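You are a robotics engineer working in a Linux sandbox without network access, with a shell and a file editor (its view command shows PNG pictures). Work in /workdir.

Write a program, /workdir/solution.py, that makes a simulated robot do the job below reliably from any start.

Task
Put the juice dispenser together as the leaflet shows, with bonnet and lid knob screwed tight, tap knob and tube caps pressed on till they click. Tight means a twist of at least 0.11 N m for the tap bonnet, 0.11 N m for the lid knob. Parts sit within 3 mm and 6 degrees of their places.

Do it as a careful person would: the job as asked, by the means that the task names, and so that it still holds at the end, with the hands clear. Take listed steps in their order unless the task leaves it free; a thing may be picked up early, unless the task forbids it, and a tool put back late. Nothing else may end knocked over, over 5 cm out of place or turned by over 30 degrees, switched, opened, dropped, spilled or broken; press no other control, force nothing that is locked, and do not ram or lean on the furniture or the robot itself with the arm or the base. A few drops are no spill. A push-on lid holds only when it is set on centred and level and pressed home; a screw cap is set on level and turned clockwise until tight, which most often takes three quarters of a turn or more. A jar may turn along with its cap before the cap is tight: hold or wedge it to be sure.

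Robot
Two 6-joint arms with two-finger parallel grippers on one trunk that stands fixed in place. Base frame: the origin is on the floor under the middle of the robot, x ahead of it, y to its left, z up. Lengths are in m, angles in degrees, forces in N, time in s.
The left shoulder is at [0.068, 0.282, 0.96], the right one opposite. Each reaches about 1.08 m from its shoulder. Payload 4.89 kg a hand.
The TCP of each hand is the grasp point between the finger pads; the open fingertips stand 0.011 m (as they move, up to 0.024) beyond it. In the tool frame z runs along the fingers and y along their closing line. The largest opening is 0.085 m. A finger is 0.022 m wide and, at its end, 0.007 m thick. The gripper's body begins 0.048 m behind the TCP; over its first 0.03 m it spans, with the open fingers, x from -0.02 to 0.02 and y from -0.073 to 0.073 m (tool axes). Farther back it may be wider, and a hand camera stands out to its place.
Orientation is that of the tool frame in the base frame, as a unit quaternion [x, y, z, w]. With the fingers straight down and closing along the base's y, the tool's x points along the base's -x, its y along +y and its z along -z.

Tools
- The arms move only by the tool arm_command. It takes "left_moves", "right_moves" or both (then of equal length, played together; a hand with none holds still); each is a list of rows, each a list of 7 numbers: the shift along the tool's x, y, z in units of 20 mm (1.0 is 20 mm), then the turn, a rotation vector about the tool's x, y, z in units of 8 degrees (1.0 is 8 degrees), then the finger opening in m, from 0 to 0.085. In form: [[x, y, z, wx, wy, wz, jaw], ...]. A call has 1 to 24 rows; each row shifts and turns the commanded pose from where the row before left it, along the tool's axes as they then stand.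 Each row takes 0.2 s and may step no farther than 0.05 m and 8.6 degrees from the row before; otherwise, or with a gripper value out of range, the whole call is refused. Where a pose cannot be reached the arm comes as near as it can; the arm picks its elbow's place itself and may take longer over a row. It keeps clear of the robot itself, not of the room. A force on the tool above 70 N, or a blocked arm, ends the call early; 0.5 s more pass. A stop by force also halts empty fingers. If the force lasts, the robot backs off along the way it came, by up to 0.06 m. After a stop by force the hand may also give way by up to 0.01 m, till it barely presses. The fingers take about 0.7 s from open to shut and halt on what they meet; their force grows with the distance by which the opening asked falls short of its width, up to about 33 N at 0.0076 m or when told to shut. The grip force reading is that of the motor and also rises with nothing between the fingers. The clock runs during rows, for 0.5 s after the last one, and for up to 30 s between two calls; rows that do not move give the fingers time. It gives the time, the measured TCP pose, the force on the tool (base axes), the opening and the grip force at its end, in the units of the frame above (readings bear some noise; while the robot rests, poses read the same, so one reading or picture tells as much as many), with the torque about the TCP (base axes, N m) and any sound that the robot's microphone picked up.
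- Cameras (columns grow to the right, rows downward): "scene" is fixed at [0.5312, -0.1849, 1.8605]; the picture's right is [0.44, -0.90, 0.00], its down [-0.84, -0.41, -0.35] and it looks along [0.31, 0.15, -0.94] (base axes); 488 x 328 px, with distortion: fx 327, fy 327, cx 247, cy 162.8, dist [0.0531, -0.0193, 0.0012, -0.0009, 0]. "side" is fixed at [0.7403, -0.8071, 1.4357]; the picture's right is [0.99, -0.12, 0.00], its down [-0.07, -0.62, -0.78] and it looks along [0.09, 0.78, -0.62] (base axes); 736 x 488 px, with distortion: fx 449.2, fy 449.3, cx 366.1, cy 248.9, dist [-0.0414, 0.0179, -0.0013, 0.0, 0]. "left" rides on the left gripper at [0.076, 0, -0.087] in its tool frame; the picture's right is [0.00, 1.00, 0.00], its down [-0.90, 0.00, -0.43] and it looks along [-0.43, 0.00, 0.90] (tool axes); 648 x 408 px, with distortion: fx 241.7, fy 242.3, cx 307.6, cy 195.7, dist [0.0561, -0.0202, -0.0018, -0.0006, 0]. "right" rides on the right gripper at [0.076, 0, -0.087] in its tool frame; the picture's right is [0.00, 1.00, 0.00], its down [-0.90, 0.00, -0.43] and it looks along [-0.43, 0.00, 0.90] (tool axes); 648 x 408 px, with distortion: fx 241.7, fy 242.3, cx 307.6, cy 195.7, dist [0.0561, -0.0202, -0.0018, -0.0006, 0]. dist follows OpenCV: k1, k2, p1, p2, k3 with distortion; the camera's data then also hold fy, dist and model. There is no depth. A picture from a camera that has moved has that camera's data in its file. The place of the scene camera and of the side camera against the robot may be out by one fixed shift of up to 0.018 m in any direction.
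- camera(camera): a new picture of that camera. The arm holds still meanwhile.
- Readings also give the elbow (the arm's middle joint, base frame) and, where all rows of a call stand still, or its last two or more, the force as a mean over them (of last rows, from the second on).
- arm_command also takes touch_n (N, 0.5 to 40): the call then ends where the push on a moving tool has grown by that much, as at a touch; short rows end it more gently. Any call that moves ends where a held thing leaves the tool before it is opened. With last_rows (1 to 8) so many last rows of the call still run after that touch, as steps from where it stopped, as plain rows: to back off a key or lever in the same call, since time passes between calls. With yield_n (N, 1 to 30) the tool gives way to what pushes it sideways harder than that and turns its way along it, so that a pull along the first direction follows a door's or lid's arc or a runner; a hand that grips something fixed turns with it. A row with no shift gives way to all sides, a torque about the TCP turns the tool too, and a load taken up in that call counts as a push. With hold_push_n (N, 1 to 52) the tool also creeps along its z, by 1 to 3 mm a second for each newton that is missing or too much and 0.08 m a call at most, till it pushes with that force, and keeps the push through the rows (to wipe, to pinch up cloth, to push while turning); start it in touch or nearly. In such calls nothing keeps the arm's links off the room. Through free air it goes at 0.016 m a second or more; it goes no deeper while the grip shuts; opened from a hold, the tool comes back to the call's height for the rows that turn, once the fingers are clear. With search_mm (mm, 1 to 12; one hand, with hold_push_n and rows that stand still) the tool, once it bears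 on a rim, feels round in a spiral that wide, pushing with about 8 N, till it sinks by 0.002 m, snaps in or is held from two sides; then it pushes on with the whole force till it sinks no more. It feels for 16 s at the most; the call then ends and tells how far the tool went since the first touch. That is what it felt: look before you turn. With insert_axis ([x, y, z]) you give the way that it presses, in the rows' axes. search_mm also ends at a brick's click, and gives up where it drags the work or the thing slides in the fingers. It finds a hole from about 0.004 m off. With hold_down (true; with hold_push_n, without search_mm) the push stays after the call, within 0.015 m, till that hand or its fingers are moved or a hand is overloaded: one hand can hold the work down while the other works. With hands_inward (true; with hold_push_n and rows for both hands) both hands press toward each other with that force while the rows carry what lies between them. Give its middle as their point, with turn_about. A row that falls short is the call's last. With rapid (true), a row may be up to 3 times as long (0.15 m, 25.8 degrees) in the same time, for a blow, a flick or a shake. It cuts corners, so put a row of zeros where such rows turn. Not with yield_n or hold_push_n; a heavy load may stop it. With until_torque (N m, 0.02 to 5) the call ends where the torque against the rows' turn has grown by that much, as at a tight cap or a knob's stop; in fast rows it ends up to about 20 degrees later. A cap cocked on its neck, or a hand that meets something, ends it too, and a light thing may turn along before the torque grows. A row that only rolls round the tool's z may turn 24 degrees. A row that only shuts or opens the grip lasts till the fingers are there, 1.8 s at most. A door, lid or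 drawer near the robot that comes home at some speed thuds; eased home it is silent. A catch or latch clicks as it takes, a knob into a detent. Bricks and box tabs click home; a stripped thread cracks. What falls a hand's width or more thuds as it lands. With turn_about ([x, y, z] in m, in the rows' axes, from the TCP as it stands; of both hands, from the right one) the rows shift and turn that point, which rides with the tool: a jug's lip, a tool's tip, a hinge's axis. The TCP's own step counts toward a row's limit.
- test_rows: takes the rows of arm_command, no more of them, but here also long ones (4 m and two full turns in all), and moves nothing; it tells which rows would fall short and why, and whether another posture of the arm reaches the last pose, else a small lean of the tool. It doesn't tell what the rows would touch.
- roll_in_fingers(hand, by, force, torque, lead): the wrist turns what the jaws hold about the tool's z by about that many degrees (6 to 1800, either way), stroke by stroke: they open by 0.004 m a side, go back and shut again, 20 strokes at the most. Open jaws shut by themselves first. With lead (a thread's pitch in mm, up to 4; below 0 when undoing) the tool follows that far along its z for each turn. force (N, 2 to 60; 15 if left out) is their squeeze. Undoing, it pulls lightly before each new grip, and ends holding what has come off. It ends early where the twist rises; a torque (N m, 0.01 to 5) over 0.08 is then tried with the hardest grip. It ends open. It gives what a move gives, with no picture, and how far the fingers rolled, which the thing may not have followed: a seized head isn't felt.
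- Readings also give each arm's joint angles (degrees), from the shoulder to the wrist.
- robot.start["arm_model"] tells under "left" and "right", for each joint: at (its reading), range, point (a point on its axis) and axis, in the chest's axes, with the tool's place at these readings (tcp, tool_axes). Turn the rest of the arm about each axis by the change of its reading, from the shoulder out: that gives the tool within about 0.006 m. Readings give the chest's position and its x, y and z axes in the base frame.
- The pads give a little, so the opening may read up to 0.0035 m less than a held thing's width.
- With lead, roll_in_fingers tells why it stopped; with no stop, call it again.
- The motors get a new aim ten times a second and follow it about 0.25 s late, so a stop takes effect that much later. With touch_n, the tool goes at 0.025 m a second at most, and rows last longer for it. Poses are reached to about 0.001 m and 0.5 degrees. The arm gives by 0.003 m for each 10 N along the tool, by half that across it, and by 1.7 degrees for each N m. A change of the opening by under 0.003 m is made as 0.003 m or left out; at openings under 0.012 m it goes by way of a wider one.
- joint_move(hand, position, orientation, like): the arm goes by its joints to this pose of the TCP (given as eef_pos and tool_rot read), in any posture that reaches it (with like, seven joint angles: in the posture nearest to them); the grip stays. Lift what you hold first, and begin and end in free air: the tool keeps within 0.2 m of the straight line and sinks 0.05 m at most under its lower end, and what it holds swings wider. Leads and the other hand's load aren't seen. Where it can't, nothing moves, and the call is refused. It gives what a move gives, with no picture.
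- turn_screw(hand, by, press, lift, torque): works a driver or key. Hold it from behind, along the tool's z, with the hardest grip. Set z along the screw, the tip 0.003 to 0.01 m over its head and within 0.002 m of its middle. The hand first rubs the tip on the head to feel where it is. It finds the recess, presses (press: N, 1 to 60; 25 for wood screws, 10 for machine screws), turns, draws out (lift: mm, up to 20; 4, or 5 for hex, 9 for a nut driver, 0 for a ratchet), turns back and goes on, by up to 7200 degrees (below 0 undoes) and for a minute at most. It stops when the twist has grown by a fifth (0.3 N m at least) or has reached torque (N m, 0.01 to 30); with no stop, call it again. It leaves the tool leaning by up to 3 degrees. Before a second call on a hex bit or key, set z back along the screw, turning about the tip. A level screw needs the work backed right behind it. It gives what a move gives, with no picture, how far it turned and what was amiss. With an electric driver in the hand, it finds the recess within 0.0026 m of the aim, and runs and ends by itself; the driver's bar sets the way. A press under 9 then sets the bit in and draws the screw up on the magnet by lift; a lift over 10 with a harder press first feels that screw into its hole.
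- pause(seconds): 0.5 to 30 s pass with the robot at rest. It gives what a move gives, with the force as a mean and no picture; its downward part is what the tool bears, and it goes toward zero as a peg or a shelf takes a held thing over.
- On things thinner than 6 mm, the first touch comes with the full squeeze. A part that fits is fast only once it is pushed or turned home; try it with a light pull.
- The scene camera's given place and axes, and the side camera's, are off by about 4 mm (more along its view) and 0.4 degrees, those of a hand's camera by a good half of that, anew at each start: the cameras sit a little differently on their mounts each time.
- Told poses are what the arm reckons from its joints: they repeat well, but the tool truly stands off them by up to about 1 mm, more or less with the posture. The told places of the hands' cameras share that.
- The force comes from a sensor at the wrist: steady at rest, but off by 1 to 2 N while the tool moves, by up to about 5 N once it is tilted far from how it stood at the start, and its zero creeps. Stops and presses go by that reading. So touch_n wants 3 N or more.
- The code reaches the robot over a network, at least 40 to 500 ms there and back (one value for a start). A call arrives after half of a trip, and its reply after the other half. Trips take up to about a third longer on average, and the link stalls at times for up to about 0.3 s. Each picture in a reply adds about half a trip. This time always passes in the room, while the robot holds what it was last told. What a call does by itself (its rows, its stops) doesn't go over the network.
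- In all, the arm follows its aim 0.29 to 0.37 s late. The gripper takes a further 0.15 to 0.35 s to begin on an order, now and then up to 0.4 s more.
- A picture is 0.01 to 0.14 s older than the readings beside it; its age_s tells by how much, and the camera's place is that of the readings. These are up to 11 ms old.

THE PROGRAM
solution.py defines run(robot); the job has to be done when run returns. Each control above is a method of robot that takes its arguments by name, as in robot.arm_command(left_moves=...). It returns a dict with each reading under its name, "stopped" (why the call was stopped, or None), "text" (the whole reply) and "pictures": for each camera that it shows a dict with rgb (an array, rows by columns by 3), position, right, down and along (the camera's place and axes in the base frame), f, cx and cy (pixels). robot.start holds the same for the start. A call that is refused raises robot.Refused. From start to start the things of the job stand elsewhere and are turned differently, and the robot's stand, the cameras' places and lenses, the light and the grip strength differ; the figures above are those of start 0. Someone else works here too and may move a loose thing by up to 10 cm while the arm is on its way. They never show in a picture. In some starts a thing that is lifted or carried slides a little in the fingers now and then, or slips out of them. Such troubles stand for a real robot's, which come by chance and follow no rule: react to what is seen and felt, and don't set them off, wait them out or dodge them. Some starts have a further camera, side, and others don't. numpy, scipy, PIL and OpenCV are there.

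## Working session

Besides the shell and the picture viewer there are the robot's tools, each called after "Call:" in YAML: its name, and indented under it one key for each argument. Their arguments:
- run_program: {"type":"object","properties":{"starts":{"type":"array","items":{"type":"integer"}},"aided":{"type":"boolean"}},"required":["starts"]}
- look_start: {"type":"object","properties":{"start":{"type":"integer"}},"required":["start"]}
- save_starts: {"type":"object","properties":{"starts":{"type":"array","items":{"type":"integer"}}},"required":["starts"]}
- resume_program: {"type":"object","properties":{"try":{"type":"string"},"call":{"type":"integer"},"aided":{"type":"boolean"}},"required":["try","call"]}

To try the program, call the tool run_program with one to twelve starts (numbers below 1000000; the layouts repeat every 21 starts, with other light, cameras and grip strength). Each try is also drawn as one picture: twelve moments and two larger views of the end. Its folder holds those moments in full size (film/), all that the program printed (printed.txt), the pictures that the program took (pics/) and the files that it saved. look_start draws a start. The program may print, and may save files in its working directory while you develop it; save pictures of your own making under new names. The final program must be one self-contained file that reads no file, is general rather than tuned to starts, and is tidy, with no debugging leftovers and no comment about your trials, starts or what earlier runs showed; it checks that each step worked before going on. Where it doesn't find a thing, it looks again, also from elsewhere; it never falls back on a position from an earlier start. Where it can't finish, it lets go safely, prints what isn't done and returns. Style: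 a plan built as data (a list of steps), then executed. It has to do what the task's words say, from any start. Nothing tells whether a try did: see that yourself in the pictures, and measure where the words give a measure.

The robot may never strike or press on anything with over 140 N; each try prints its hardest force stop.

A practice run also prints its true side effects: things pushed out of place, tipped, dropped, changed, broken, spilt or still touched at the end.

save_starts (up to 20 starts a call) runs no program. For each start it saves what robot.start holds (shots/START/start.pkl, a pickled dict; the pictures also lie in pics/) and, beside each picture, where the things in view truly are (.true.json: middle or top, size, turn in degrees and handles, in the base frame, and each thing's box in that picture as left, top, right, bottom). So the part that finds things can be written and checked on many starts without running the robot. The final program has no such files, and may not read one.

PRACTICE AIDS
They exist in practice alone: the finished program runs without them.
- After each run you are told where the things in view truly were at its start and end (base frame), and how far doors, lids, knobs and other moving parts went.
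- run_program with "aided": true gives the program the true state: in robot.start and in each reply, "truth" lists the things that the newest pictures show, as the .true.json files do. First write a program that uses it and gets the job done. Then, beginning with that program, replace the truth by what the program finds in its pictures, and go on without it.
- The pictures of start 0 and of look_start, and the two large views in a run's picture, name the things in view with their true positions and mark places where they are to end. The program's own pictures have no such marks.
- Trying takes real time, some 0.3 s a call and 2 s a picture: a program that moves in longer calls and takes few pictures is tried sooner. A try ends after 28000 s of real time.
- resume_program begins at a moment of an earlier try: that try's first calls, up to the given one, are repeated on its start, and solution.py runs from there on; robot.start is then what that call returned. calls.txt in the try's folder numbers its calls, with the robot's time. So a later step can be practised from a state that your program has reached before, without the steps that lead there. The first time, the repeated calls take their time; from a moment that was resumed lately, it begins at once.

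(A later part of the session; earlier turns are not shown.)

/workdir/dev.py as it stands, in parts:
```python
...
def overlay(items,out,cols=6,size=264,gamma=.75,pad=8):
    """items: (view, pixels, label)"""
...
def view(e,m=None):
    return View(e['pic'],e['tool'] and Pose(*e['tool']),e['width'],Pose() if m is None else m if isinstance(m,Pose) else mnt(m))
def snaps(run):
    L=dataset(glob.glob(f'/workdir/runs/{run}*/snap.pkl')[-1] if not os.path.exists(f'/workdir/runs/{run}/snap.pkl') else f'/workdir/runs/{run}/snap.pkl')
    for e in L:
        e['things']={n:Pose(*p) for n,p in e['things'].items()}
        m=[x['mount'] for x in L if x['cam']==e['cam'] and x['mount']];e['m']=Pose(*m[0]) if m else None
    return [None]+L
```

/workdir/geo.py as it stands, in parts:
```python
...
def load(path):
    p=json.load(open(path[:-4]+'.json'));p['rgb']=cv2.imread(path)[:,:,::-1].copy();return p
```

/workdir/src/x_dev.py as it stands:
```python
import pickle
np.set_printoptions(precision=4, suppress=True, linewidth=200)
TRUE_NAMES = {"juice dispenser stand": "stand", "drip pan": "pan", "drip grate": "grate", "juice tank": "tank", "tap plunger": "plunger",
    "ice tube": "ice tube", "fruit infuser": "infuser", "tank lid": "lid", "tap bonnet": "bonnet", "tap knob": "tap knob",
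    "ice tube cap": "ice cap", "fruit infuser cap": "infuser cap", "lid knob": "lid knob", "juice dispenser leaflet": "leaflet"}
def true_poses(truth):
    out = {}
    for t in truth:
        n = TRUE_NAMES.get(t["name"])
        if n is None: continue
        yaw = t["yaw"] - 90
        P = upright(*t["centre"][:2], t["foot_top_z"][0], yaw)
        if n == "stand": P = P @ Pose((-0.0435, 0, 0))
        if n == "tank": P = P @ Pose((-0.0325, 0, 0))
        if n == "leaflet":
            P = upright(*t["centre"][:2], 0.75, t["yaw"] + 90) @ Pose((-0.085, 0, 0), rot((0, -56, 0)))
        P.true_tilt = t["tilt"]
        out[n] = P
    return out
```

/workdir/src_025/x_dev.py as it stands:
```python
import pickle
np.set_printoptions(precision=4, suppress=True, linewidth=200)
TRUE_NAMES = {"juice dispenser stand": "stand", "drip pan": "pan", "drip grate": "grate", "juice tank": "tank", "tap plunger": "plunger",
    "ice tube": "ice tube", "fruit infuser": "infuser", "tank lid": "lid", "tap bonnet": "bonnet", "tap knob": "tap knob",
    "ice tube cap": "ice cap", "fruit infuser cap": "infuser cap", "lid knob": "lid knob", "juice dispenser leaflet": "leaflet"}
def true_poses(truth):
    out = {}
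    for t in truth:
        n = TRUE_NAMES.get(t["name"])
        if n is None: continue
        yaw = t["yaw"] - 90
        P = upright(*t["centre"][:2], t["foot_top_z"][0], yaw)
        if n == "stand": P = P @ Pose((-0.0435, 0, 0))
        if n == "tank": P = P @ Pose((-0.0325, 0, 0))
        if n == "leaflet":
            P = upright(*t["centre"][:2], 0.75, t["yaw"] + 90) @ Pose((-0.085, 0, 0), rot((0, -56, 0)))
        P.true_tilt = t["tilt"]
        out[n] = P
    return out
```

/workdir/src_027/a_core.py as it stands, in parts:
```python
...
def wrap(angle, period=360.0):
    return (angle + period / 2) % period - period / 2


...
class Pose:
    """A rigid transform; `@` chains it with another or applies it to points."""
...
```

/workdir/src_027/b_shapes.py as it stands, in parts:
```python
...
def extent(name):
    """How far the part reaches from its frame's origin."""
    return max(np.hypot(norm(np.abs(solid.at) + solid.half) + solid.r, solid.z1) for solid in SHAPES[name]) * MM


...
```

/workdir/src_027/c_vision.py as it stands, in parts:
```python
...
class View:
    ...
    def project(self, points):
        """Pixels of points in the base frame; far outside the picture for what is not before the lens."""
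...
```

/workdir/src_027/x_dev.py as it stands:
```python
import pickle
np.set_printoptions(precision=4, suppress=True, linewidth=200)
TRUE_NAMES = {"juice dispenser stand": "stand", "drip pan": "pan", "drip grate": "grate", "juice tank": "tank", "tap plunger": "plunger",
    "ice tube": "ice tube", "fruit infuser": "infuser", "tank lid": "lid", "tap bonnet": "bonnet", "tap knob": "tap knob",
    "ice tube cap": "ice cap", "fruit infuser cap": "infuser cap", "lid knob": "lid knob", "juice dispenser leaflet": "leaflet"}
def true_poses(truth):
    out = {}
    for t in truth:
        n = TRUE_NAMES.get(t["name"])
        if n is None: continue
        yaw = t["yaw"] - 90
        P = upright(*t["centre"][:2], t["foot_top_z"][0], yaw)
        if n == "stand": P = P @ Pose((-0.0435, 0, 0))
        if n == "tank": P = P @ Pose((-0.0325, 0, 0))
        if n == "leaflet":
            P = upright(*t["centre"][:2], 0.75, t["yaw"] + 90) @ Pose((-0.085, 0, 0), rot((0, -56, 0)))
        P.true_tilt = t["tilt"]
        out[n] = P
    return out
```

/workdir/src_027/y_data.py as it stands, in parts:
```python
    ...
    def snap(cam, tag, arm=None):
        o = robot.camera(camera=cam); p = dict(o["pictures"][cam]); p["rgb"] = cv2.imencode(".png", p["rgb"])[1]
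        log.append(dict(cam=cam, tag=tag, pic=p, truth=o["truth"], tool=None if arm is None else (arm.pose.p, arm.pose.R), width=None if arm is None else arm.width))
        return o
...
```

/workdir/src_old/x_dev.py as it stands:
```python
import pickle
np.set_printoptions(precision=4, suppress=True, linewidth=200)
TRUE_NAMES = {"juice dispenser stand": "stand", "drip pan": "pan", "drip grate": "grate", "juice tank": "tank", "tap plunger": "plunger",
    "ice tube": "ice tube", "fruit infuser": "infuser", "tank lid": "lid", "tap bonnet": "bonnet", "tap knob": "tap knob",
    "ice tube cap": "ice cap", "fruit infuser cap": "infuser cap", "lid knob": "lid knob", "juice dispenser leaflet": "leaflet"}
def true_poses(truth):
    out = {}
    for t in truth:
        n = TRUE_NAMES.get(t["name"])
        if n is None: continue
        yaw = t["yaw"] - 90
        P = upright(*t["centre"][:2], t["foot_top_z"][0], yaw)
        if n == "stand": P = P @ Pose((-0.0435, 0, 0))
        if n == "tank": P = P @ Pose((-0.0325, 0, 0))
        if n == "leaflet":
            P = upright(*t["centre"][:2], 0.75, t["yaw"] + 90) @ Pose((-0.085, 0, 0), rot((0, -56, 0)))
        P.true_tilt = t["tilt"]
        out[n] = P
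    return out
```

View /workdir/v/a.png

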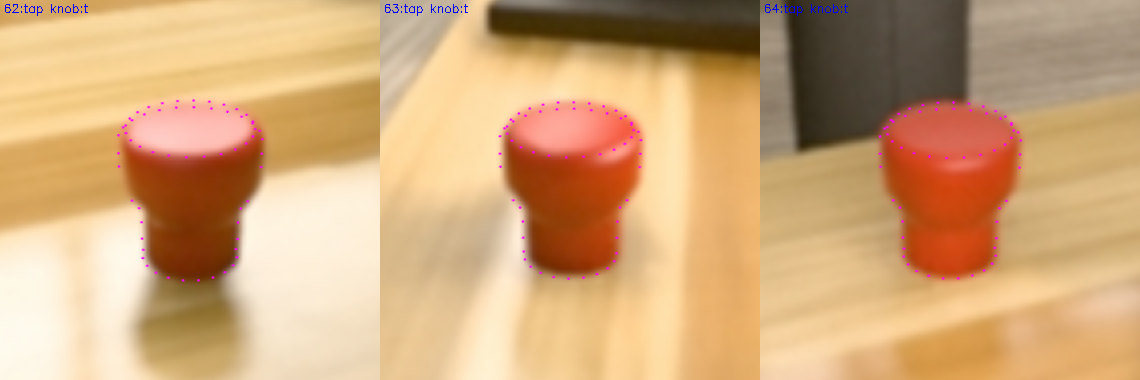

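```bash
cd /workdir && export OMP_NUM_THREADS=1 && grep -E "TROUBLE|INSPECT|picked ice|lying" runs/027_start106/log.txt | cut -c1-230 | head -40
```

```text
[359 p57 670]   picked ice tube right lean 10 cost 8 goal [ 0.712 -0.261  0.856] 0
[360 p57 673] TROUBLE in send the ice tube slipped out of the fingers support 0.88 ([0.886, 0.001, 0.76], 90)
[401 p70 736]     lying ice tube: m0.69 e120 err [ 1.   1.8 -0.3] tilt 89.5/90 | m0.55 e64 err [ -52.6 -237.4   38.5] tilt 82.6/90 | m0.48 e56 err [-107.6 -389.1    5.7] tilt 86.2/90
[416 p73 823]     lying ice tube: m0.44 e29 err [-1.3 -1.6 -0.1] tilt 90.1/90 | m0.00 e0 err [   0.  -116.2   44.7] tilt 156.0/90 | m0.00 e0 err [  -2.  -136.2   44.7] tilt 156.0/90
[416 p73 823]   INSPECT ice tube at [ 0.916 -0.045  0.759]: m0.44 e29 err [-1.3 -1.6 -0.2] tilt 90.0/90
[431 p76 875]     lying ice tube: m0.49 e39 err [ -53.6 -316.9   52.5] tilt 66.9/90 | m0.46 e37 err [ -55.5 -325.4   51.3] tilt 82.3/90 | m0.42 e22 err [ -57.6 -287.4   70.2] tilt 24.3/90
[431 p76 875]   INSPECT ice tube at [ 0.847 -0.181  0.791]: m0.49 e39 err [ -53.6 -316.9   52.5] tilt 66.9/90
[444 p79 926]     lying ice tube: m0.00 e0 err [-128.6 -521.1   32.3] tilt 180.0/90 | m0.00 e0 err [-136.6 -519.1   38.3] tilt 180.0/90 | m0.00 e0 err [-144.6 -519.1   44.3] tilt 180.0/90
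[444 p79 926]   INSPECT ice tube at [ 0.768 -0.442  0.762]: m0.00 e0 err [-128.6 -521.1   36. ] tilt 180.0/90
[458 p82 978]     lying ice tube: m0.37 e14 err [-175.6 -360.5   14.7] tilt 81.8/90 | m0.37 e14 err [-201.3 -360.1   27.5] tilt 74.5/90 | m0.36 e13 err [-203.1 -360.3   21.8] tilt 74.3/90
[458 p82 978]   INSPECT ice tube at [ 0.669 -0.421  0.761]: m0.37 e14 err [-175.6 -360.5   14.7] tilt 81.8/90
[469 p85 1000]     lying ice tube: m0.47 e40 err [-143.9 -399.6  123.9] tilt 66.8/90 | m0.43 e27 err [-139.9 -249.8  118.5] tilt 75.4/90 | m0.34 e8 err [-182.3 -361.8  123.5] tilt 81.6/90
[469 p85 1000]   INSPECT ice tube at [ 0.712 -0.262  0.856]: m0.47 e40 err [-143.9 -399.6  123.9] tilt 66.8/90
[482 p88 1042]     lying ice tube: m0.58 e49 err [ -67.1 -345.8   12.8] tilt 89.2/90 | m0.42 e21 err [ -32.4 -298.6   19.3] tilt 75.6/90 | m0.43 e19 err [ -31.3 -264.8   39.8] tilt 154.9/90
[482 p88 1042]   INSPECT ice tube at [ 0.846 -0.254  0.74 ]: m0.58 e49 err [ -67.1 -345.8   12.8] tilt 89.2/90
[482 p88 1042] TROUBLE in set_aside no hand can get at the ice tube support 0.88 ([0.89, 0.062, 0.76], 90)
[521 p101 1104]     lying ice tube: m0.70 e111 err [0.4 1.4 0.5] tilt 89.5/90 | m0.48 e37 err [-236.2 -248.    18.6] tilt 84.8/90 | m0.47 e34 err [-242.2 -247.    39. ] tilt 85.0/90
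[534 p104 1182]     lying ice tube: m0.34 e8 err [ 6.1 -0.7  7.9] tilt 82.3/90 | m0.20 e-6 err [ 34.4 -10.3  51.2] tilt 156.2/90 | m0.20 e-7 err [46.1 15.3 39.8] tilt 155.7/90
[534 p104 1182]   INSPECT ice tube at [0.913 0.012 0.76 ]: m0.55 e52 err [ 0.8  1.2 -0.2] tilt 90.0/90
[547 p107 1216]   picked ice tube left lean -50 cost 13 goal [0.726 0.066 0.74 ] 0
[567 p110 1277]     lying ice tube: m0.43 e24 err [ 2.2 -1.1 -0.1] tilt 179.4/180 | m0.24 e-4 err [-28.6 -69.4   9.2] tilt 156.7/180 | m0.24 e-8 err [-40.6  88.9  15.1] tilt 156.0/180
[567 p110 1277]   INSPECT ice tube at [0.726 0.066 0.74 ]: m0.43 e24 err [ 2.2 -1.1  0. ] tilt 180.0/180
[582 p114 1308]   picked ice tube right lean 50 cost 30 goal [0.66  0.141 0.76 ] 90
[603 p117 1380]     lying ice tube: m0.34 e7 err [-3.3 -2.5 -0.4] tilt 89.9/90 | m0.00 e0 err [ 20.3 -20.8  39.2] tilt 156.0/90 | m0.00 e0 err [  4.3 -36.8  36. ] tilt 180.0/90
[603 p117 1380]   INSPECT ice tube at [0.66  0.141 0.76 ]: m0.41 e22 err [-0.7 -0.2 -0.2] tilt 90.0/90
[603 p117 1380] TROUBLE in set_aside the ice tube did not stay where it was put support 0.87 ([0.693, 0.095, 0.76], 90)
[643 p130 1443]     lying ice tube: m0.52 e53 err [-20.8  13.3  18.3] tilt 85.6/90 | m0.50 e48 err [-23.7   1.5  37.3] tilt 86.2/90 | m0.48 e43 err [-4.1 -1.7  0.3] tilt 90.0/90
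[657 p133 1521]     lying ice tube: m0.35 e9 err [-2.5 -1.2  8. ] tilt 88.8/90 | m0.31 e2 err [-34.9 -82.7  33.7] tilt 82.2/90 | m0.00 e0 err [-12.8 -50.7  56.3] tilt 180.0/90
[657 p133 1521]   INSPECT ice tube at [0.727 0.097 0.774]: m0.35 e9 err [-2.5 -1.2  8. ] tilt 88.8/90
[672 p136 1578]     lying ice tube: m0.48 e17 err [  29.6 -377.8   49.9] tilt 156.4/90 | m0.40 e4 err [ -51.2 -377.8   46.9] tilt 179.1/90 | m0.39 e4 err [ -31.7 -387.8   49.1] tilt 156.4/90
[672 p136 1578]   INSPECT ice tube at [ 0.63  -0.412  0.764]: m0.48 e17 err [  29.6 -377.8   49.9] tilt 156.4/90
[687 p139 1637]     lying ice tube: m0.37 e15 err [ 3.   1.7 -0.5] tilt 90.5/90 | m0.00 e0 err [  4.3 -36.8  36. ] tilt 180.0/90 | m0.00 e0 err [ 16.3 -24.8  39.2] tilt 156.0/90
[687 p139 1637]   INSPECT ice tube at [0.66  0.141 0.76 ]: m0.42 e24 err [-1.  -0.4 -0.2] tilt 90.0/90
[699 p142 1664]     lying ice tube: m0.38 e18 err [  55.1 -282.   117.5] tilt 74.7/90 | m0.35 e7 err [  57.  -426.4  136.3] tilt 82.0/90 | m0.32 e3 err [  57.  -450.3  129. ] tilt 82.2/90
[699 p142 1664]   INSPECT ice tube at [ 0.712 -0.261  0.856]: m0.38 e18 err [  55.1 -282.   117.5] tilt 74.7/90
[712 p145 1706]     lying ice tube: m0.47 e28 err [ 136.3 -361.9    6.3] tilt 82.0/90 | m0.49 e27 err [ 130.5 -376.3   10.8] tilt 89.5/90 | m0.44 e23 err [ 129.4 -377.8    6.5] tilt 89.7/90
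[712 p145 1706]   INSPECT ice tube at [ 0.846 -0.254  0.74 ]: m0.47 e28 err [ 136.3 -361.9    6.3] tilt 82.0/90
[725 p148 1747]     lying ice tube: m0.35 e9 err [  17.5 -222.3   21.2] tilt 75.1/90 | m0.35 e8 err [  15.8 -234.7   25.5] tilt 75.1/90 | m0.33 e4 err [  23.3 -151.5   51.1] tilt 155.8/90
[725 p148 1747]   INSPECT ice tube at [ 0.745 -0.101  0.74 ]: m0.35 e9 err [  17.5 -222.3   21.2] tilt 75.1/90
[740 p151 1795]     lying ice tube: m0.39 e23 err [ -58.3 -228.8   34. ] tilt 66.8/90 | m0.36 e14 err [ -62.  -264.3   26.9] tilt 66.4/90 | m0.35 e13 err [ -59.8 -257.8   33.1] tilt 67.0/90
```

```bash
cd /workdir && export OMP_NUM_THREADS=1 && cat > crop.py <<'E'
# crop.py run name k k k ... [run name k ...] : crops round the true centre
from dev import *
it=[];a=sys.argv[1:]
while a:
    x=a.pop(0)
    if not x.isdigit(): L=snaps(x);n=a.pop(0);continue
    e=L[int(x)];v=view(e,e['m']);t=[t for t in e['truth'] if TRUE_NAMES.get(t['name'])==n][0]
    r=extent(n)*float(os.environ.get('R',.6));pts=np.array(t['centre'])+r*np.array([v.pose.R[:,0],-v.pose.R[:,0],v.pose.R[:,1],-v.pose.R[:,1]])
    it.append((v,v.project(pts),'%s %s t%s'%(x,t['centre'],t['tilt'])))
overlay(it,'v/a.png',cols=min(4,len(it)),size=380,pad=2)
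E
python3 crop.py 027_start106 "ice tube" 71 72 73 102 103 104 108 109 110 115 116 117; python3 - <<'E'
from dev import *
L=snaps('027_start106')
print([(k,[t['centre'][:2] for t in L[k]['truth'] if t['name']=='ice tube'][0]) for k in list(range(58,106,3))+list(range(115,150,3))])
E
```

```text
[(58, [0.887, 0.002]), (61, [0.887, 0.002]), (64, [0.887, 0.002]), (67, [0.887, 0.002]), (70, [0.887, 0.002]), (73, [0.89, 0.062]), (76, [0.89, 0.062]), (79, [0.89, 0.062]), (82, [0.89, 0.062]), (85, [0.89, 0.062]), (88, [0.89, 0.062]), (91, [0.89, 0.062]), (94, [0.89, 0.062]), (97, [0.89, 0.062]), (100, [0.89, 0.062]), (103, [0.89, 0.062]), (115, [0.693, 0.095]), (118, [0.693, 0.095]), (121, [0.693, 0.095]), (124, [0.693, 0.095]), (127, [0.693, 0.095]), (130, [0.693, 0.095]), (133, [0.693, 0.095]), (136, [0.693, 0.095]), (139, [0.693, 0.095]), (142, [0.693, 0.095]), (145, [0.693, 0.095]), (148, [0.693, 0.095])]
```

View /workdir/v/a.png

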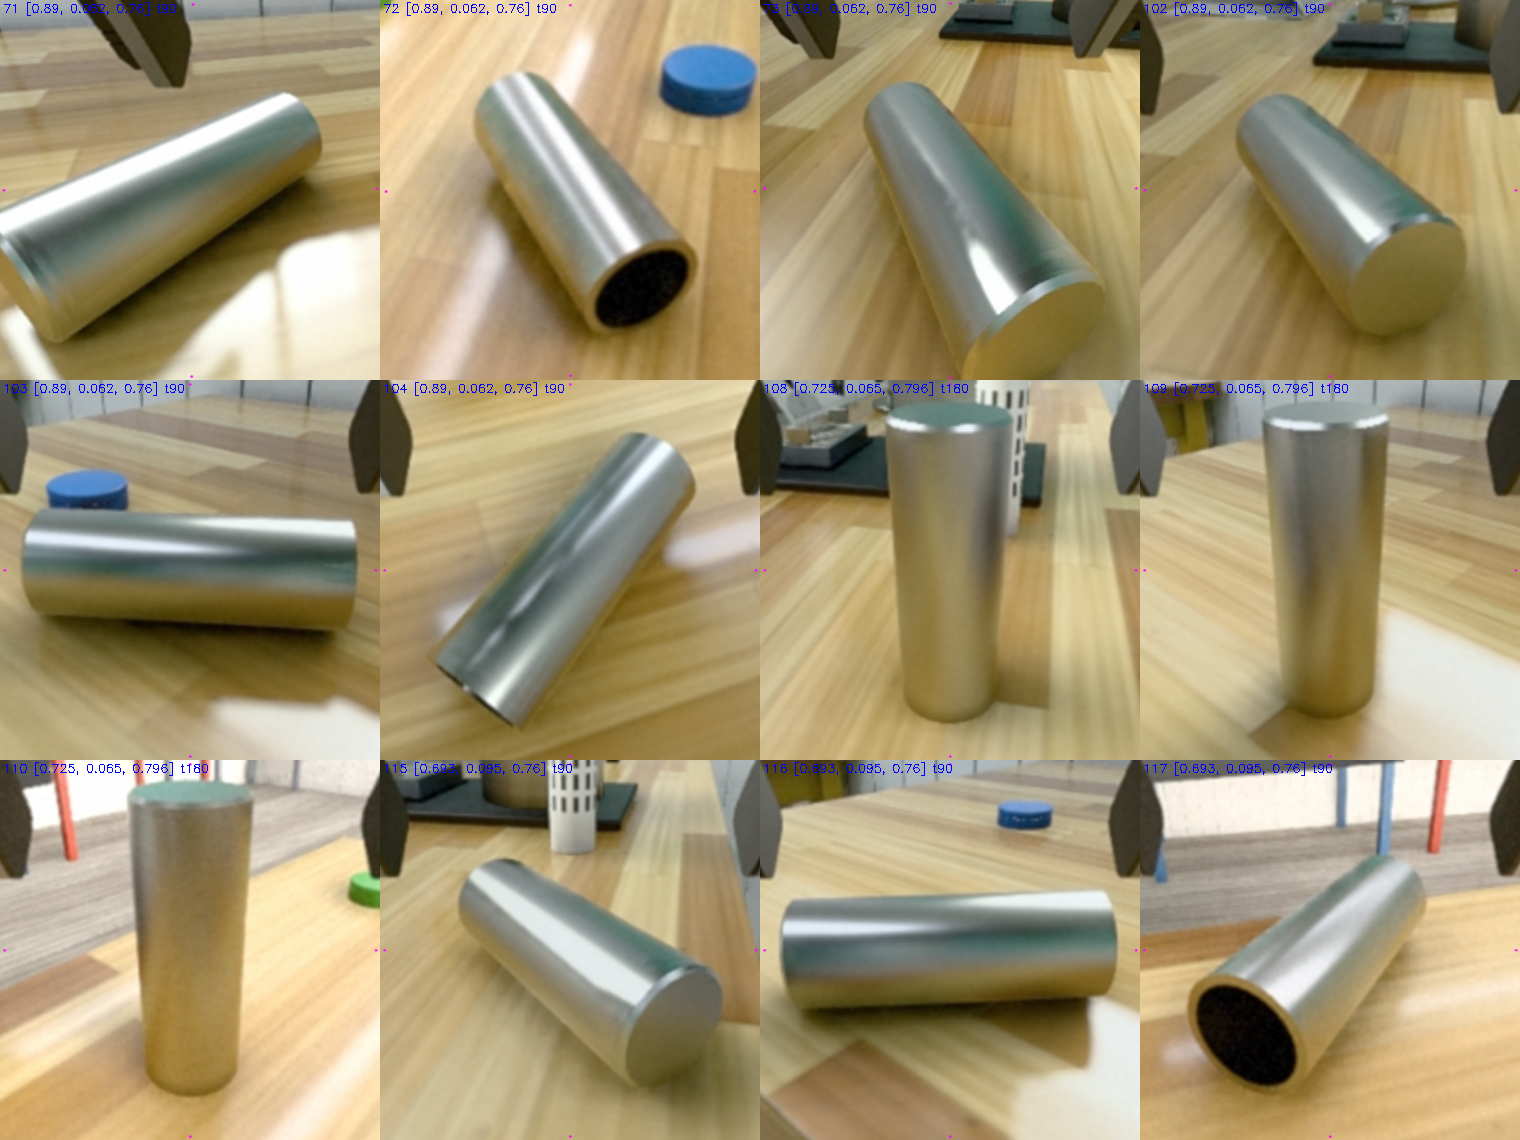

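```bash
cd /workdir && for s in 101 98 105; do echo == $s; grep -B12 -A8 -m1 "PECKS infuser cap" runs/027_start$s/log.txt | grep -v "  f \[" | cut -c1-150; done
```

```text
== 101
[517 p95 1038]     spot infuser cap 0.76 moved 0.4 err [-0.5 -0.4  0.2] tilt 0.0/0
[523 p96 1047]     load infuser cap 0.62 slide 0.0 turn 0.0 err [-0.2 -0.1 -0.5] tilt 0.0/0
[524 p97 1047]     watch 4 ['stand 0.92', 'lid 0.98']
[524 p97 1047]   picked infuser cap left lean 0 cost 12 goal [0.72  0.113 0.74 ] 0
[536 p98 1083]     spot infuser cap 0.78 moved 2.6 err [ 1.2 -0.7  0.2] tilt 0.0/0
[542 p99 1092]     load infuser cap 0.65 slide 0.0 turn 0.1 err [ 1.3  0.1 -0.5] tilt 0.1/0
[543 p100 1092]     watch 3 ['lid 0.98', 'lid knob 0.99']
[543 p100 1092]   picked infuser cap right lean 0 cost 6 goal [ 0.791 -0.199  0.959] 0
[546 p101 1099]     load infuser cap 0.63 slide 0.1 turn 0.0 err [ 0.6 -0.1 -0. ] tilt 0.5/1
[546 p101 1099]     spot stand 0.65 moved 0.5 err [-0.1 -0.3 -0. ] yaw -0.1 tilt 0.0/0
[546 p101 1099]     spot tank 0.65 moved 0.5 err [1.3 0.1 0.4] yaw -0.2 tilt 0.0/0
[546 p101 1099]     spot infuser 0.73 moved 0.2 err [ 1.4  0.2 -0. ] tilt 0.2/0
[585 p101 1154]   PECKS infuser cap False 12 3.1! 3.3! 3.2! 3.2! 3.0! 3.5! 3.2! 3.0! 3.2! 3.0! 3.2! 2.8!
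[587 p102 1155]     load infuser cap 0.74 slide 0.0 turn 0.1 err [ 0.5 -0.3 -0.6] tilt 0.3/0
[587 p102 1155]     spot stand 0.67 moved 0.2 err [-0.1 -0.1 -0. ] yaw -0.1 tilt 0.0/0
[587 p102 1155]     spot tank 0.66 moved 0.6 err [1.2 0.3 0.4] yaw -0.2 tilt 0.0/0
[587 p102 1155]     spot infuser 0.78 moved 0.2 err [ 0.3  0.3 -0. ] tilt 0.2/0
[626 p102 1210]   PECKS infuser cap False 12 3.0! 3.1! 3.1! 3.0! 3.1! 3.3! 3.1! 3.1! 3.0! 3.1! 3.1! 3.0!
[628 p103 1212]     load infuser cap 0.78 slide -0.0 turn 0.0 err [ 0.3 -0.6 -0.1] tilt 0.3/0
[628 p103 1212]     spot stand 0.66 moved 0.2 err [-0.2  0.  -0. ] yaw -0.1 tilt 0.0/0
[628 p103 1212]     spot tank 0.63 moved 0.5 err [1.1 0.5 0.4] yaw -0.2 tilt 0.0/0
== 98
[919 p183 1788]     spot tank 0.67 moved 0.4 err [1.3 0.4 0.4] yaw -0.4 tilt 0.0/0
[919 p183 1788]     spot ice cap 0.89 moved 0.4 err [1.1 0.2 0.1] tilt 1.3/0
[919 p183 1788]     seat ice cap True [-0.  -0.3  0.9] tilt 1.3 proud 1.4
[919 p183 1788] DONE press the ice cap true off [ 0.  0. -0.] yaw 0 tilt 0
[925 p184 1807]     spot infuser cap 0.83 moved 0.4 err [-0.   0.1  0.2] tilt 0.0/0
[931 p185 1815]     load infuser cap 0.73 slide 0.2 turn 0.1 err [-0.2 -0.2  0.3] tilt 0.1/0
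[932 p186 1815]     watch 6 ['stand 0.88', 'lid 0.96']
[932 p186 1815]   picked infuser cap left lean 0 cost 6 goal [0.697 0.164 0.959] 0
[935 p187 1822]     load infuser cap 0.75 slide 0.1 turn 0.1 err [ 0.4  0.5 -0.3] tilt 0.6/0
[935 p187 1822]     spot stand 0.60 moved 0.2 err [ 1.8 -0.4 -0. ] yaw -0.3 tilt 0.0/0
[935 p187 1822]     spot tank 0.60 moved 0.4 err [1.1 0.4 0.4] yaw -0.7 tilt 0.0/0
[935 p187 1822]     spot infuser 0.80 moved 0.3 err [ 0.9  0.4 -0. ] tilt 0.1/0
[974 p187 1867]   PECKS infuser cap False 12 2.9! 2.7! 2.9! 2.9! 3.0! 2.9! 2.7! 2.8! 2.7! 3.0! 2.8! 3.0!
[976 p188 1868]     load infuser cap 0.81 slide 0.1 turn 0.0 err [-0.1  0.7 -0.9] tilt 0.2/0
[976 p188 1868]     spot stand 0.59 moved 0.2 err [ 1.6 -0.3  0. ] yaw -0.2 tilt 0.0/0
[976 p188 1868]     spot tank 0.58 moved 0.5 err [0.9 0.4 0.4] yaw -0.7 tilt 0.0/0
[976 p188 1868]     spot infuser 0.79 moved 0.3 err [ 0.8  0.4 -0. ] tilt 0.1/0
[1015 p188 1914]   PECKS infuser cap False 12 2.8! 3.0! 2.9! 2.9! 2.9! 2.8! 2.7! 2.8! 2.7! 2.8! 2.8! 2.7!
[1017 p189 1915]     load infuser cap 0.80 slide 0.1 turn 0.1 err [ 0.2  0.3 -0.2] tilt 0.4/0
[1017 p189 1915]     spot stand 0.61 moved 0.4 err [1.5 0.1 0. ] yaw -0.2 tilt 0.0/0
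[1017 p189 1915]     spot tank 0.60 moved 0.5 err [0.9 0.7 0.4] yaw -0.7 tilt 0.0/0
== 105
[623 p116 1312]     spot tank 0.58 moved 0.3 err [ 0.8 -0.6  0.4] yaw -0.1 tilt 0.0/0
[623 p116 1312]     spot ice cap 0.82 moved 0.8 err [ 0.6 -0.9 -1.3] tilt 1.3/0
[623 p116 1312]     seat ice cap True [ 0.3  0.2 -0.5] tilt 1.3 proud -0.0
[623 p116 1312] DONE press the ice cap true off [ 0.  0. -0.] yaw 0 tilt 0
[628 p117 1329]     spot infuser cap 0.76 moved 0.7 err [-0.3 -0.3  0.2] tilt 0.0/0
[634 p118 1339]     load infuser cap 0.63 slide 0.0 turn 0.1 err [ 0.4 -0.2 -0.1] tilt 0.1/0
[635 p119 1339]     watch 4 ['stand 0.90', 'lid 0.98']
[635 p119 1339]   picked infuser cap left lean 0 cost 6 goal [0.793 0.08  0.959] 0
[638 p120 1347]     load infuser cap 0.75 slide 0.1 turn 0.0 err [ 0.3 -0.2  0.1] tilt 0.3/0
[638 p120 1347]     spot stand 0.43 moved 0.7 err [-0.6 -2.  -0. ] yaw -0.1 tilt 0.0/0
[638 p120 1347]     spot tank 0.50 moved 0.4 err [ 0.1 -0.8  0.4] yaw -0.0 tilt 0.0/0
[638 p120 1347]     spot infuser 0.65 moved 0.1 err [-0.5 -0.8 -0. ] tilt 0.3/0
[676 p120 1407]   PECKS infuser cap True 12 2.8! 2.8! 3.0! 3.2! 3.0! 3.1! 3.0! 3.1! 3.0! 3.0! 3.0! 0.0 2.9!
[680 p121 1412]     spot stand 0.43 moved 0.1 err [-0.6 -2.1 -0. ] yaw -0.0 tilt 0.0/0
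[680 p121 1412]     spot tank 0.49 moved 0.4 err [ 0.1 -0.9  0.4] yaw -0.0 tilt 0.0/0
[680 p121 1412]     spot infuser cap 0.77 moved 0.7 err [ 0.4  0.1 -0. ] tilt 1.1/0
[680 p121 1412]     seat infuser cap True [-0.1 -0.9  1.8] tilt 1.1 proud 2.1
[680 p121 1412] DONE place the infuser cap true off [ 1.  -0.2  1. ] yaw 0 tilt 0
[684 p122 1420]     spot stand 0.55 moved 0.7 err [ 0.1 -2.  -0. ] yaw 0.0 tilt 0.0/0
[684 p122 1420]     spot tank 0.58 moved 0.4 err [ 0.8 -0.8  0.4] yaw 0.2 tilt 0.0/0
[684 p122 1420]     spot infuser cap 0.80 moved 0.4 err [ 1.  -0.5 -1.1] tilt 1.6/0
```

```bash
cd /workdir && grep -B16 -m1 "TROUBLE in straighten" runs/027_start96/log.txt | cut -c1-150; grep -B8 -A12 -m1 "PECKS infuser False" runs/027_start96/log.txt | cut -c1-150; grep -h "END tank\|END plunger\|END tap knob" runs/027_*/log.txt | cut -d']' -f2- | paste - - - | cut -c1-200
```

```text
[378 p72 695]     spot stand 0.69 moved 0.0 err [-0.9 -0.3  0. ] yaw -0.3 tilt 0.0/0
[378 p72 695]     spot tank 0.68 moved 0.5 err [ 0.3 -0.7  0.4] yaw 0.4 tilt 0.0/0
[381 p72 701]       f [ 1.9 -2.3  0.8] tq -0.18 z 0.9817 None
[382 p72 702]       f [ 2.4 -2.2  1.6] tq -0.06 z 0.9819 None
[387 p73 709]     spot stand 0.56 moved 0.6 err [-1.3 -0.7  0. ] yaw -0.3 tilt 0.0/0
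[387 p73 709]     spot tank 0.63 moved 0.2 err [0.7 0.2 0.4] yaw 0.1 tilt 0.0/0
[390 p74 711]     spot stand 0.65 moved 0.3 err [-1.4 -0.4  0. ] yaw -0.3 tilt 0.0/0
[390 p74 711]     spot tank 0.65 moved 0.1 err [0.6 0.4 0.4] yaw 0.1 tilt 0.0/0
[393 p74 717]       f [ 2.4 -1.2  2.6] tq -0.12 z 0.9823 None
[394 p74 718]       f [ 2.8 -2.   2.2] tq -0.03 z 0.9824 None
[399 p75 724]     spot stand 0.56 moved 0.7 err [-1. -1.  0.] yaw -0.3 tilt 0.0/0
[399 p75 724]     spot tank 0.68 moved 0.3 err [ 0.3 -0.3  0.4] yaw -0.2 tilt 0.0/0
[402 p76 727]     spot stand 0.67 moved 0.5 err [-0.6 -0.6  0. ] yaw -0.3 tilt 0.0/0
[402 p76 727]     spot tank 0.67 moved 0.3 err [0.5 0.  0.4] yaw -0.3 tilt 0.0/0
[405 p76 733]       f [ 2.  -0.6  1.9] tq -0.10 z 0.9820 None
[406 p76 734]       f [ 2.4 -2.2  3.2] tq 0.01 z 0.9823 None
[408 p76 737] TROUBLE in straighten the tank does not come straight support 0.67 ([0.762, 0.125, 0.919], 0)
[524 p101 922] DONE place the ice tube true off [-1.1 -0.3  0. ] yaw 0 tilt 0
[529 p102 934]     spot infuser 0.84 moved 0.6 err [ 0.3 -0.3 -0. ] tilt 0.0/0
[535 p103 943]     load infuser 0.84 slide -0.1 turn 0.2 err [ 0.4 -0.1 -0.1] tilt 0.2/0
[536 p104 943]     watch 6 ['stand 0.88', 'ice cap 0.99']
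[536 p104 943]   picked infuser left lean 0 cost 7 goal [0.802 0.098 0.856] 0
[539 p105 950]     load infuser 0.72 slide 0.0 turn 0.1 err [ 0.3 -0.8 -0.7] tilt 0.1/0
[539 p105 950]     spot stand 0.58 moved 0.9 err [-0.8 -0.3 -0. ] yaw -0.2 tilt 0.0/0
[539 p105 950]     spot tank 0.67 moved 0.5 err [-0.   0.3  0.4] yaw -0.3 tilt 0.0/0
[579 p105 1006]   PECKS infuser False 12 3.0! 3.1! 3.1! 3.1! 3.0! 2.8! 3.0! 3.0! 2.9! 3.0! 3.0! 2.9!
[581 p106 1008]     load infuser 0.71 slide 0.1 turn 0.0 err [ 0.1 -0.7 -0.4] tilt 0.2/0
[581 p106 1008]     spot stand 0.56 moved 1.1 err [-0.4  0.6 -0. ] yaw 0.0 tilt 0.0/0
[581 p106 1008]     spot tank 0.65 moved 0.4 err [ 0.3 -0.6  0.4] yaw 0.1 tilt 0.0/0
[621 p106 1065]   PECKS infuser False 12 3.0! 3.0! 2.9! 2.8! 2.8! 2.8! 2.9! 2.8! 2.9! 2.7! 2.7! 2.9!
[623 p107 1066]     load infuser 0.69 slide -0.0 turn 0.1 err [-0.1 -0.6 -0.5] tilt 0.3/0
[623 p107 1066]     spot stand 0.55 moved 1.0 err [-0.5 -0.2 -0. ] yaw -0.3 tilt 0.0/0
[623 p107 1066]     spot tank 0.66 moved 0.5 err [ 0.2 -0.3  0.4] yaw 0.1 tilt 0.0/0
[629 p107 1080]   PECKS infuser True 1 -2.1 2.7!
[633 p108 1085]     spot stand 0.43 moved 0.5 err [-0.4  0.1 -0. ] yaw -0.1 tilt 0.0/0
[633 p108 1085]     spot tank 0.57 moved 0.8 err [-0.7 -0.1  0.4] yaw -0.2 tilt 0.0/0
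[633 p108 1085]     spot infuser 0.82 moved 0.5 err [ 0.  -0.5  0.4] tilt 0.7/0
[633 p108 1085]     seat infuser True [-0.8 -0.3  0.4] tilt 0.7 proud 0.6
 END tank true off [ 0.1 -0.4 -0. ] yaw -2 tilt 0	 END plunger true off [0.4 1.1 0. ] yaw 0 tilt 0	 END tap knob true off [  -4.5 -186.3 -176. ] yaw 0 tilt 0
 END tank true off [-0.3  0.5  0. ] yaw 2 tilt 0	 END plunger true off [-0.1 -0.9  0. ] yaw 0 tilt 0	 END tap knob true off [0. 0. 0.] yaw 0 tilt 0
 END tank true off [ 0.  -0.4 -0. ] yaw 2 tilt 0	 END plunger true off [1.  0.2 0. ] yaw 0 tilt 0	 END tap knob true off [0. 0. 0.] yaw 0 tilt 0
 END tank true off [0.9 0.9 0. ] yaw 1 tilt 0	 END plunger true off [0.5 0.2 0. ] yaw 0 tilt 0	 END tap knob true off [0. 0. 0.] yaw 0 tilt 0
 END tank true off [-1.2  0.8 -0. ] yaw 2 tilt 0	 END plunger true off [ 0.6 -0.1  0. ] yaw 0 tilt 0	 END tap knob true off [0. 0. 0.] yaw 0 tilt 0
 END tank true off [-0.   1.4 -0. ] yaw -2 tilt 0	 END plunger true off [-0.1  0.7  0. ] yaw 0 tilt 0	 END tap knob true off [0. 0. 0.] yaw 0 tilt 0
 END tank true off [ 0.6  0.9 -0. ] yaw 0 tilt 0	 END plunger true off [0.3 1.3 0. ] yaw 0 tilt 0	 END tap knob true off [0. 0. 0.] yaw 0 tilt 0
 END tank true off [ 1.  -0.3 -0. ] yaw -3 tilt 0	 END plunger true off [ 0.6 -0.1  0. ] yaw 0 tilt 0	 END tap knob true off [0. 0. 0.] yaw 0 tilt 0
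 END tank true off [-1.1 -0.8  0. ] yaw 2 tilt 0	 END plunger true off [ 0.7 -1.   0. ] yaw 0 tilt 0	 END tap knob true off [0. 0. 0.] yaw 0 tilt 0
 END tank true off [-0.   0.3 -0. ] yaw -1 tilt 0	 END plunger true off [0.7 1.1 0. ] yaw 0 tilt 0	 END tap knob true off [0. 0. 0.] yaw 0 tilt 0
 END tank true off [ 2.  -1.2 -0. ] yaw 0 tilt 0	 END plunger true off [-0.5 -1.4  0. ] yaw 0 tilt 0	 END tap knob true off [0. 0. 0.] yaw 0 tilt 0
 END tank true off [-1.1  0.8 -0. ] yaw -2 tilt 0	 END plunger true off [0.7 1.  0. ] yaw 0 tilt 0	 END tap knob true off [0. 0. 0.] yaw 0 tilt 0
```

```bash
cd /workdir && cat > pk.py <<'E'
import re,glob,sys,collections
D=collections.defaultdict(list)
for f in sorted(glob.glob('runs/%s/log.txt'%sys.argv[1])):
    acc=0
    for l in open(f):
        m=re.search(r'PECKS ([a-z ]+) (True|False) (\d+)',l)
        if m:
            acc+=int(m[3])
            if m[2]=='True': D[m[1]].append(acc);acc=0
for n,v in D.items(): print(n,sorted(v))
E
python3 pk.py "027_*"; grep -h "PECK" runs/025_*/log.txt | head -5 | cut -c1-150; sed -n 1,12p runs/027_start99/calls.txt | cut -c1-250; cat src/y_servo.py src/y_drop.py
```

```text
pan [1, 1, 1, 1, 1, 1, 1, 1, 1, 1, 2, 2]
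grate [1, 1, 1, 1, 1, 1, 1, 1, 1, 1, 1]
tank [1, 1, 1, 1, 1, 1, 1, 1, 1, 1, 1, 1]
plunger [1, 1, 1, 1, 1, 1, 1, 1, 1, 1, 1, 5]
bonnet [1, 1, 1, 1, 1, 1, 1, 1, 1, 1, 1, 1]
ice tube [1, 1, 1, 1, 1, 1, 1, 1, 1, 2, 4]
infuser [1, 1, 1, 1, 1, 1, 1, 2, 3, 7, 7, 25]
ice cap [1, 1, 1, 1, 1, 1, 1, 1, 2, 4, 8]
infuser cap [1, 1, 1, 1, 1, 1, 2, 3, 4, 12, 38, 44]
lid [1, 1, 1, 1, 1, 1, 1, 1, 1, 1, 1, 1]
lid knob [1, 1, 1, 1, 1, 1, 1, 1, 1, 1, 2, 8]
tap knob [1, 1, 1, 1, 1, 1, 1, 1, 2, 2, 16]
[158 p35 360]   PECKS pan 1 [0.3]
[183 p39 408]   PECKS grate 1 [0.1]
[261 p57 552]   PECKS tank 1 [0.8]
[286 p61 610]   PECKS plunger 1 [-1.1]
[312 p65 664]   PECKS bonnet 1 [-2.9]
1 2.2 s arm_command
2 4.2 s arm_command
3 4.4 s camera
4 6.9 s arm_command
5 8.1 s pause
6 8.2 s camera
7 11.0 s arm_command
8 12.1 s pause
9 12.3 s camera
10 14.4 s arm_command
11 15.6 s pause
12 15.7 s camera
def run(robot):
    room = Room(upright(0.96,0,0.74)); a = Arm(robot, "right", room)
    P = Pose((0.68,-0.3,0.85), tool_rot(0)); a.line(P); p0 = a.pose
    def show(t, d=(0,0,0)): print(t, ((a.pose.p-p0.p-d)*1000).round(1), rotvec(a.pose.R@p0.R.T).round(2), a.force, a.reply["clock"])
    Z=[0]*6+[0.085]
    for k in range(4): a.send([Z]); show("zero")
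    a.read(robot.pause(seconds=1)); show("pause")
    for k in range(2): a.send([Z]*4); show("zero4")
    for k in range(6): a.send([[-0.025,0,0,0,0,0,0.085]]); show("x.5", (0.0005*(k+1),0,0))
    for k in range(6): a.send([[0.25,0,0,0,0,0,0.085]]); show("x-5", (0.003-0.005*(k+1),0,0))
    for k in range(4): a.send([[0,0,0.25,0,0,0,0.085]]*2); show("z-10", (-0.027,0,-0.01*(k+1)))
    a.jaw=0.02
    for k in range(2):
        a.line(Pose((0.66,-0.3,0.78),P.R)); a.line(Pose((0.66,-0.3,0.75),P.R),step=(0.002,0.01)[k],touch_n=4); print(a.pose.p, a.force, a.width, tip_reach(a.width), a.reply["clock"])
        a.send([[0]*6+[0.02]]*3);print(a.pose.p, a.force)
        a.send([[0]*6+[0.02]]*5,hold_push_n=10);print(a.pose.p, a.force, a.reply["text"].split("\n")[0:1], a.reply.keys()-robot.start.keys())
        a.send([[0]*6+[0.02]]*3);print(a.pose.p, a.force)
    a.line(P)
def _drop(s):
    rng = np.random.default_rng(int(abs(s.arms[0].pose.p[0]) * 1e6))
    s.survey(); room = s.room; names = [n for n in SEARCH_ORDER if n not in ("stand", "tank")]; rng.shuffle(names); done = []
    for n in names:
        try:
            if _T[n].true_tilt > 3: done.append(n); continue
            room.things[n] = _T[n]
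            holds = s.planner.holds(n, room.things[n])
            if not holds: continue
            c = s.planner.carry(holds, holds, room.things[n]); arm = c.arm
            s.pick(n, c)
            for _ in range(300):
                at = room.things["stand"].p + rng.uniform(.11, .3) * heading(rng.uniform(0, 360)) + rng.uniform(.12, .25) * UP
                P = Pose(at, tool_rot(rng.uniform(-90, 90), rng.uniform(0, 60)))
                if room.holds(at, .13) and arm.reaches([P], .02)[0] and arm.gaps([P])[0] > .02 and all(norm((room.things[m].p - at)[:2]) > .07 + .07 * (m in ("tank", "lid") or n == "lid") for m in SEARCH_ORDER[1:] if m != n) and arm.route(P): break
            else: P = arm.aim
            for stop, lw in filter(None, arm.route(P)): arm.follow(between(arm.aim, stop, .04, 8.3, lw))
            arm.load = None; arm.set_jaw(OPEN); s.robot.pause(seconds=2); s.robot.camera(camera="scene"); done.append(n)
            room.things[n] = _T[n]
        except Trouble as e:
            _log("skip", n, e)
            for a in s.arms: a.load = None; a.set_jaw(OPEN); a.follow(between(a.aim, a.within_reach(a.aim, 1.0), .03, 8))
    s.todo = [Step("sweep", "a")]
    for a in s.arms: s.sweep(a)
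    s.scene()
    for n in done:
        t = _RAW[n]; _log("REST", n, t); s.todo = [Step("close", n)]
        if t["centre"][2] < .7 or t["tilt"] < 2: continue
        ps = [(a, Pose((*t["centre"][:2], t["foot_top_z"][1] + h), tool_rot(y, l))) for h in (.05, .1) for l in (0, 20, 40) for y in rng.uniform(-150, 150, 6) for a in s.arms]
        for a, P in ps:
            if a.reaches([P], .02)[0] and a.gaps([P])[0] > .01 and a.route(P):
                try: a.travel(P); a.look()
                except Trouble: pass
                break
    s.todo = []
Job.work = _drop
```

```bash
cd /workdir && cat > yaw.py <<'E'
from dev import *
for f in sorted(glob.glob('runs/%s/snap.pkl'%sys.argv[1])):
    L=pickle.load(open(f,'rb'));o={}
    for e,n in zip(L,L[1:]):
        if 'tank' in n['hosts'] and e['cam']!='scene': o.setdefault(e['tag'],[]).append(wrap(Pose(*n['things']['tank']).yaw-Pose(*n['things']['stand']).yaw))
    print(f[14:17],' '.join('%s:%s'%(k[:2]+k.split('the ')[1][:3],','.join('%.1f'%y for y in (v if k[:3]=='str' else v[-1:]))) for k,v in o.items()))
E
python3 yaw.py "027_*"
```

```text
100 pltan:0.2 plplu:0.2 plbon:0.2 scbon:-0.7 pltap:-0.7 sttan:-0.7,-0.7,-0.7,-0.7,-0.7,-0.7,-0.7,-0.7,-0.7,-0.7,-0.7,-0.7,-1.0,-0.0,-0.9,-0.5,-1.3,-0.1,-1.2 plice:-1.6 plinf:-1.6 plice:-1.7 price:-1.8 plinf:-1.8 prinf:-2.0 pllid:-2.1 pllid:-2.2 sclid:-2.3
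101 pltan:-0.1 plplu:-0.2 plbon:-0.1 scbon:-0.5 pltap:-0.5 prtap:-5.5 sttan:-4.0,0.0,1.8,-0.0,2.0,0.0,1.9 plice:1.9 plinf:1.8 plice:1.9 price:1.9 plinf:1.9 prinf:2.0 pllid:2.0 pllid:2.1 sclid:2.2
102 pltan:0.2 plplu:0.1 plbon:0.1 scbon:-0.3 pltap:-0.5 prtap:-5.3 sttan:-4.1,0.1,1.0,0.0,2.1,-0.0,1.8 plice:1.9 plinf:1.9 plice:1.8 price:2.1 plinf:2.0 prinf:2.0 pllid:2.0 pllid:2.1 sclid:2.3
103 pltan:-0.0 plplu:0.1 plbon:0.1 scbon:-0.6 pltap:-0.7 prtap:-5.5 sttan:-4.5,0.0,0.9,0.0,1.9,0.0,2.0 plice:2.1 plinf:1.9 plice:1.9 price:1.9 plinf:2.0 prinf:2.0 pllid:2.2 pllid:2.3 sclid:2.4
104 pltan:0.1 plplu:0.1 plbon:0.2 scbon:-0.7 pltap:-0.8 prtap:-5.7 sttan:-3.5,0.0,1.4,0.0,2.3,0.1,1.8 plice:1.8 plinf:1.8 plice:1.9 price:1.9 plinf:1.9 prinf:2.0 pllid:1.8 pllid:1.6 sclid:1.6
105 pltan:0.0 plplu:0.2 plbon:0.1 scbon:-0.2 pltap:-0.3 prtap:3.3 sttan:1.7,-0.0,-1.0,0.1,-2.0,-0.0,-1.3 plice:-1.4 plinf:-1.8 plice:-1.8 price:-1.9 plinf:-2.0 prinf:-1.8 pllid:-2.8 pllid:-2.4 sclid:-2.4
106 pltan:0.3 plplu:0.4 plbon:0.6 scbon:0.2 pltap:-0.1 prtap:2.8 sttan:1.2,-0.0,0.1 plice:0.1 plinf:0.1 plinf:0.1 prinf:-0.1 pllid:0.2 pllid:-0.0 sclid:0.1
95/ pltan:-0.2 plplu:-0.1 plbon:0.2 scbon:-0.3 pltap:-0.3 prtap:2.5 sttan:1.7,0.0,-1.1,-0.1,-1.8,-0.1,-1.7 plice:-2.1 plinf:-2.4 plice:-2.3 price:-2.4 plinf:-2.3 prinf:-2.2 pllid:-2.6 pllid:-2.6 sclid:-2.7
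96/ pltan:0.0 plplu:-0.1 plbon:-0.1 scbon:-0.4 pltap:-0.4 prtap:-4.4 sttan:-3.0,-0.0,1.6,-0.0,2.3,0.0,2.0,-0.1,-0.1,-0.1,-0.1,-0.1,-0.1,-0.1,-0.1,-0.1,-0.1,-0.1,-0.1,-0.1,2.4,0.0,1.9,0.0,1.8,0.0,1.8 plice:1.8 plinf:1.9 plice:1.9 price:1.8 plinf:1.9 prinf:2.0 pllid:1.7 pllid:1.6 sclid:1.8
97/ pltan:-0.4 plplu:-0.7 plbon:-0.7 scbon:-1.5 pltap:-2.0 prtap:-6.0 sttan:-5.4,0.4,0.4 plice:0.2 plinf:-0.0 plice:0.0 price:0.1 plinf:0.0 prinf:0.3 pllid:0.2 pllid:-0.1 sclid:-0.0
98/ pltan:-0.0 plplu:0.1 plbon:0.0 scbon:-0.6 pltap:-0.8 prtap:-4.3 sttan:-3.5,0.0,-0.4 plice:-0.4 plinf:-0.6 plice:-0.5 price:-0.3 plinf:-0.6 prinf:-0.3 pllid:0.1 pllid:0.3 sclid:-0.1
99/ pltan:0.1 plplu:-1.5 plbon:-1.7 scbon:-3.2 pltap:-3.1 prtap:0.8 sttan:-0.0 plice:-1.3 plinf:-1.5 plice:-1.5 price:-1.5 plinf:-1.5 prinf:-1.7 pllid:-1.4 pllid:-1.4 sclid:-1.5
```

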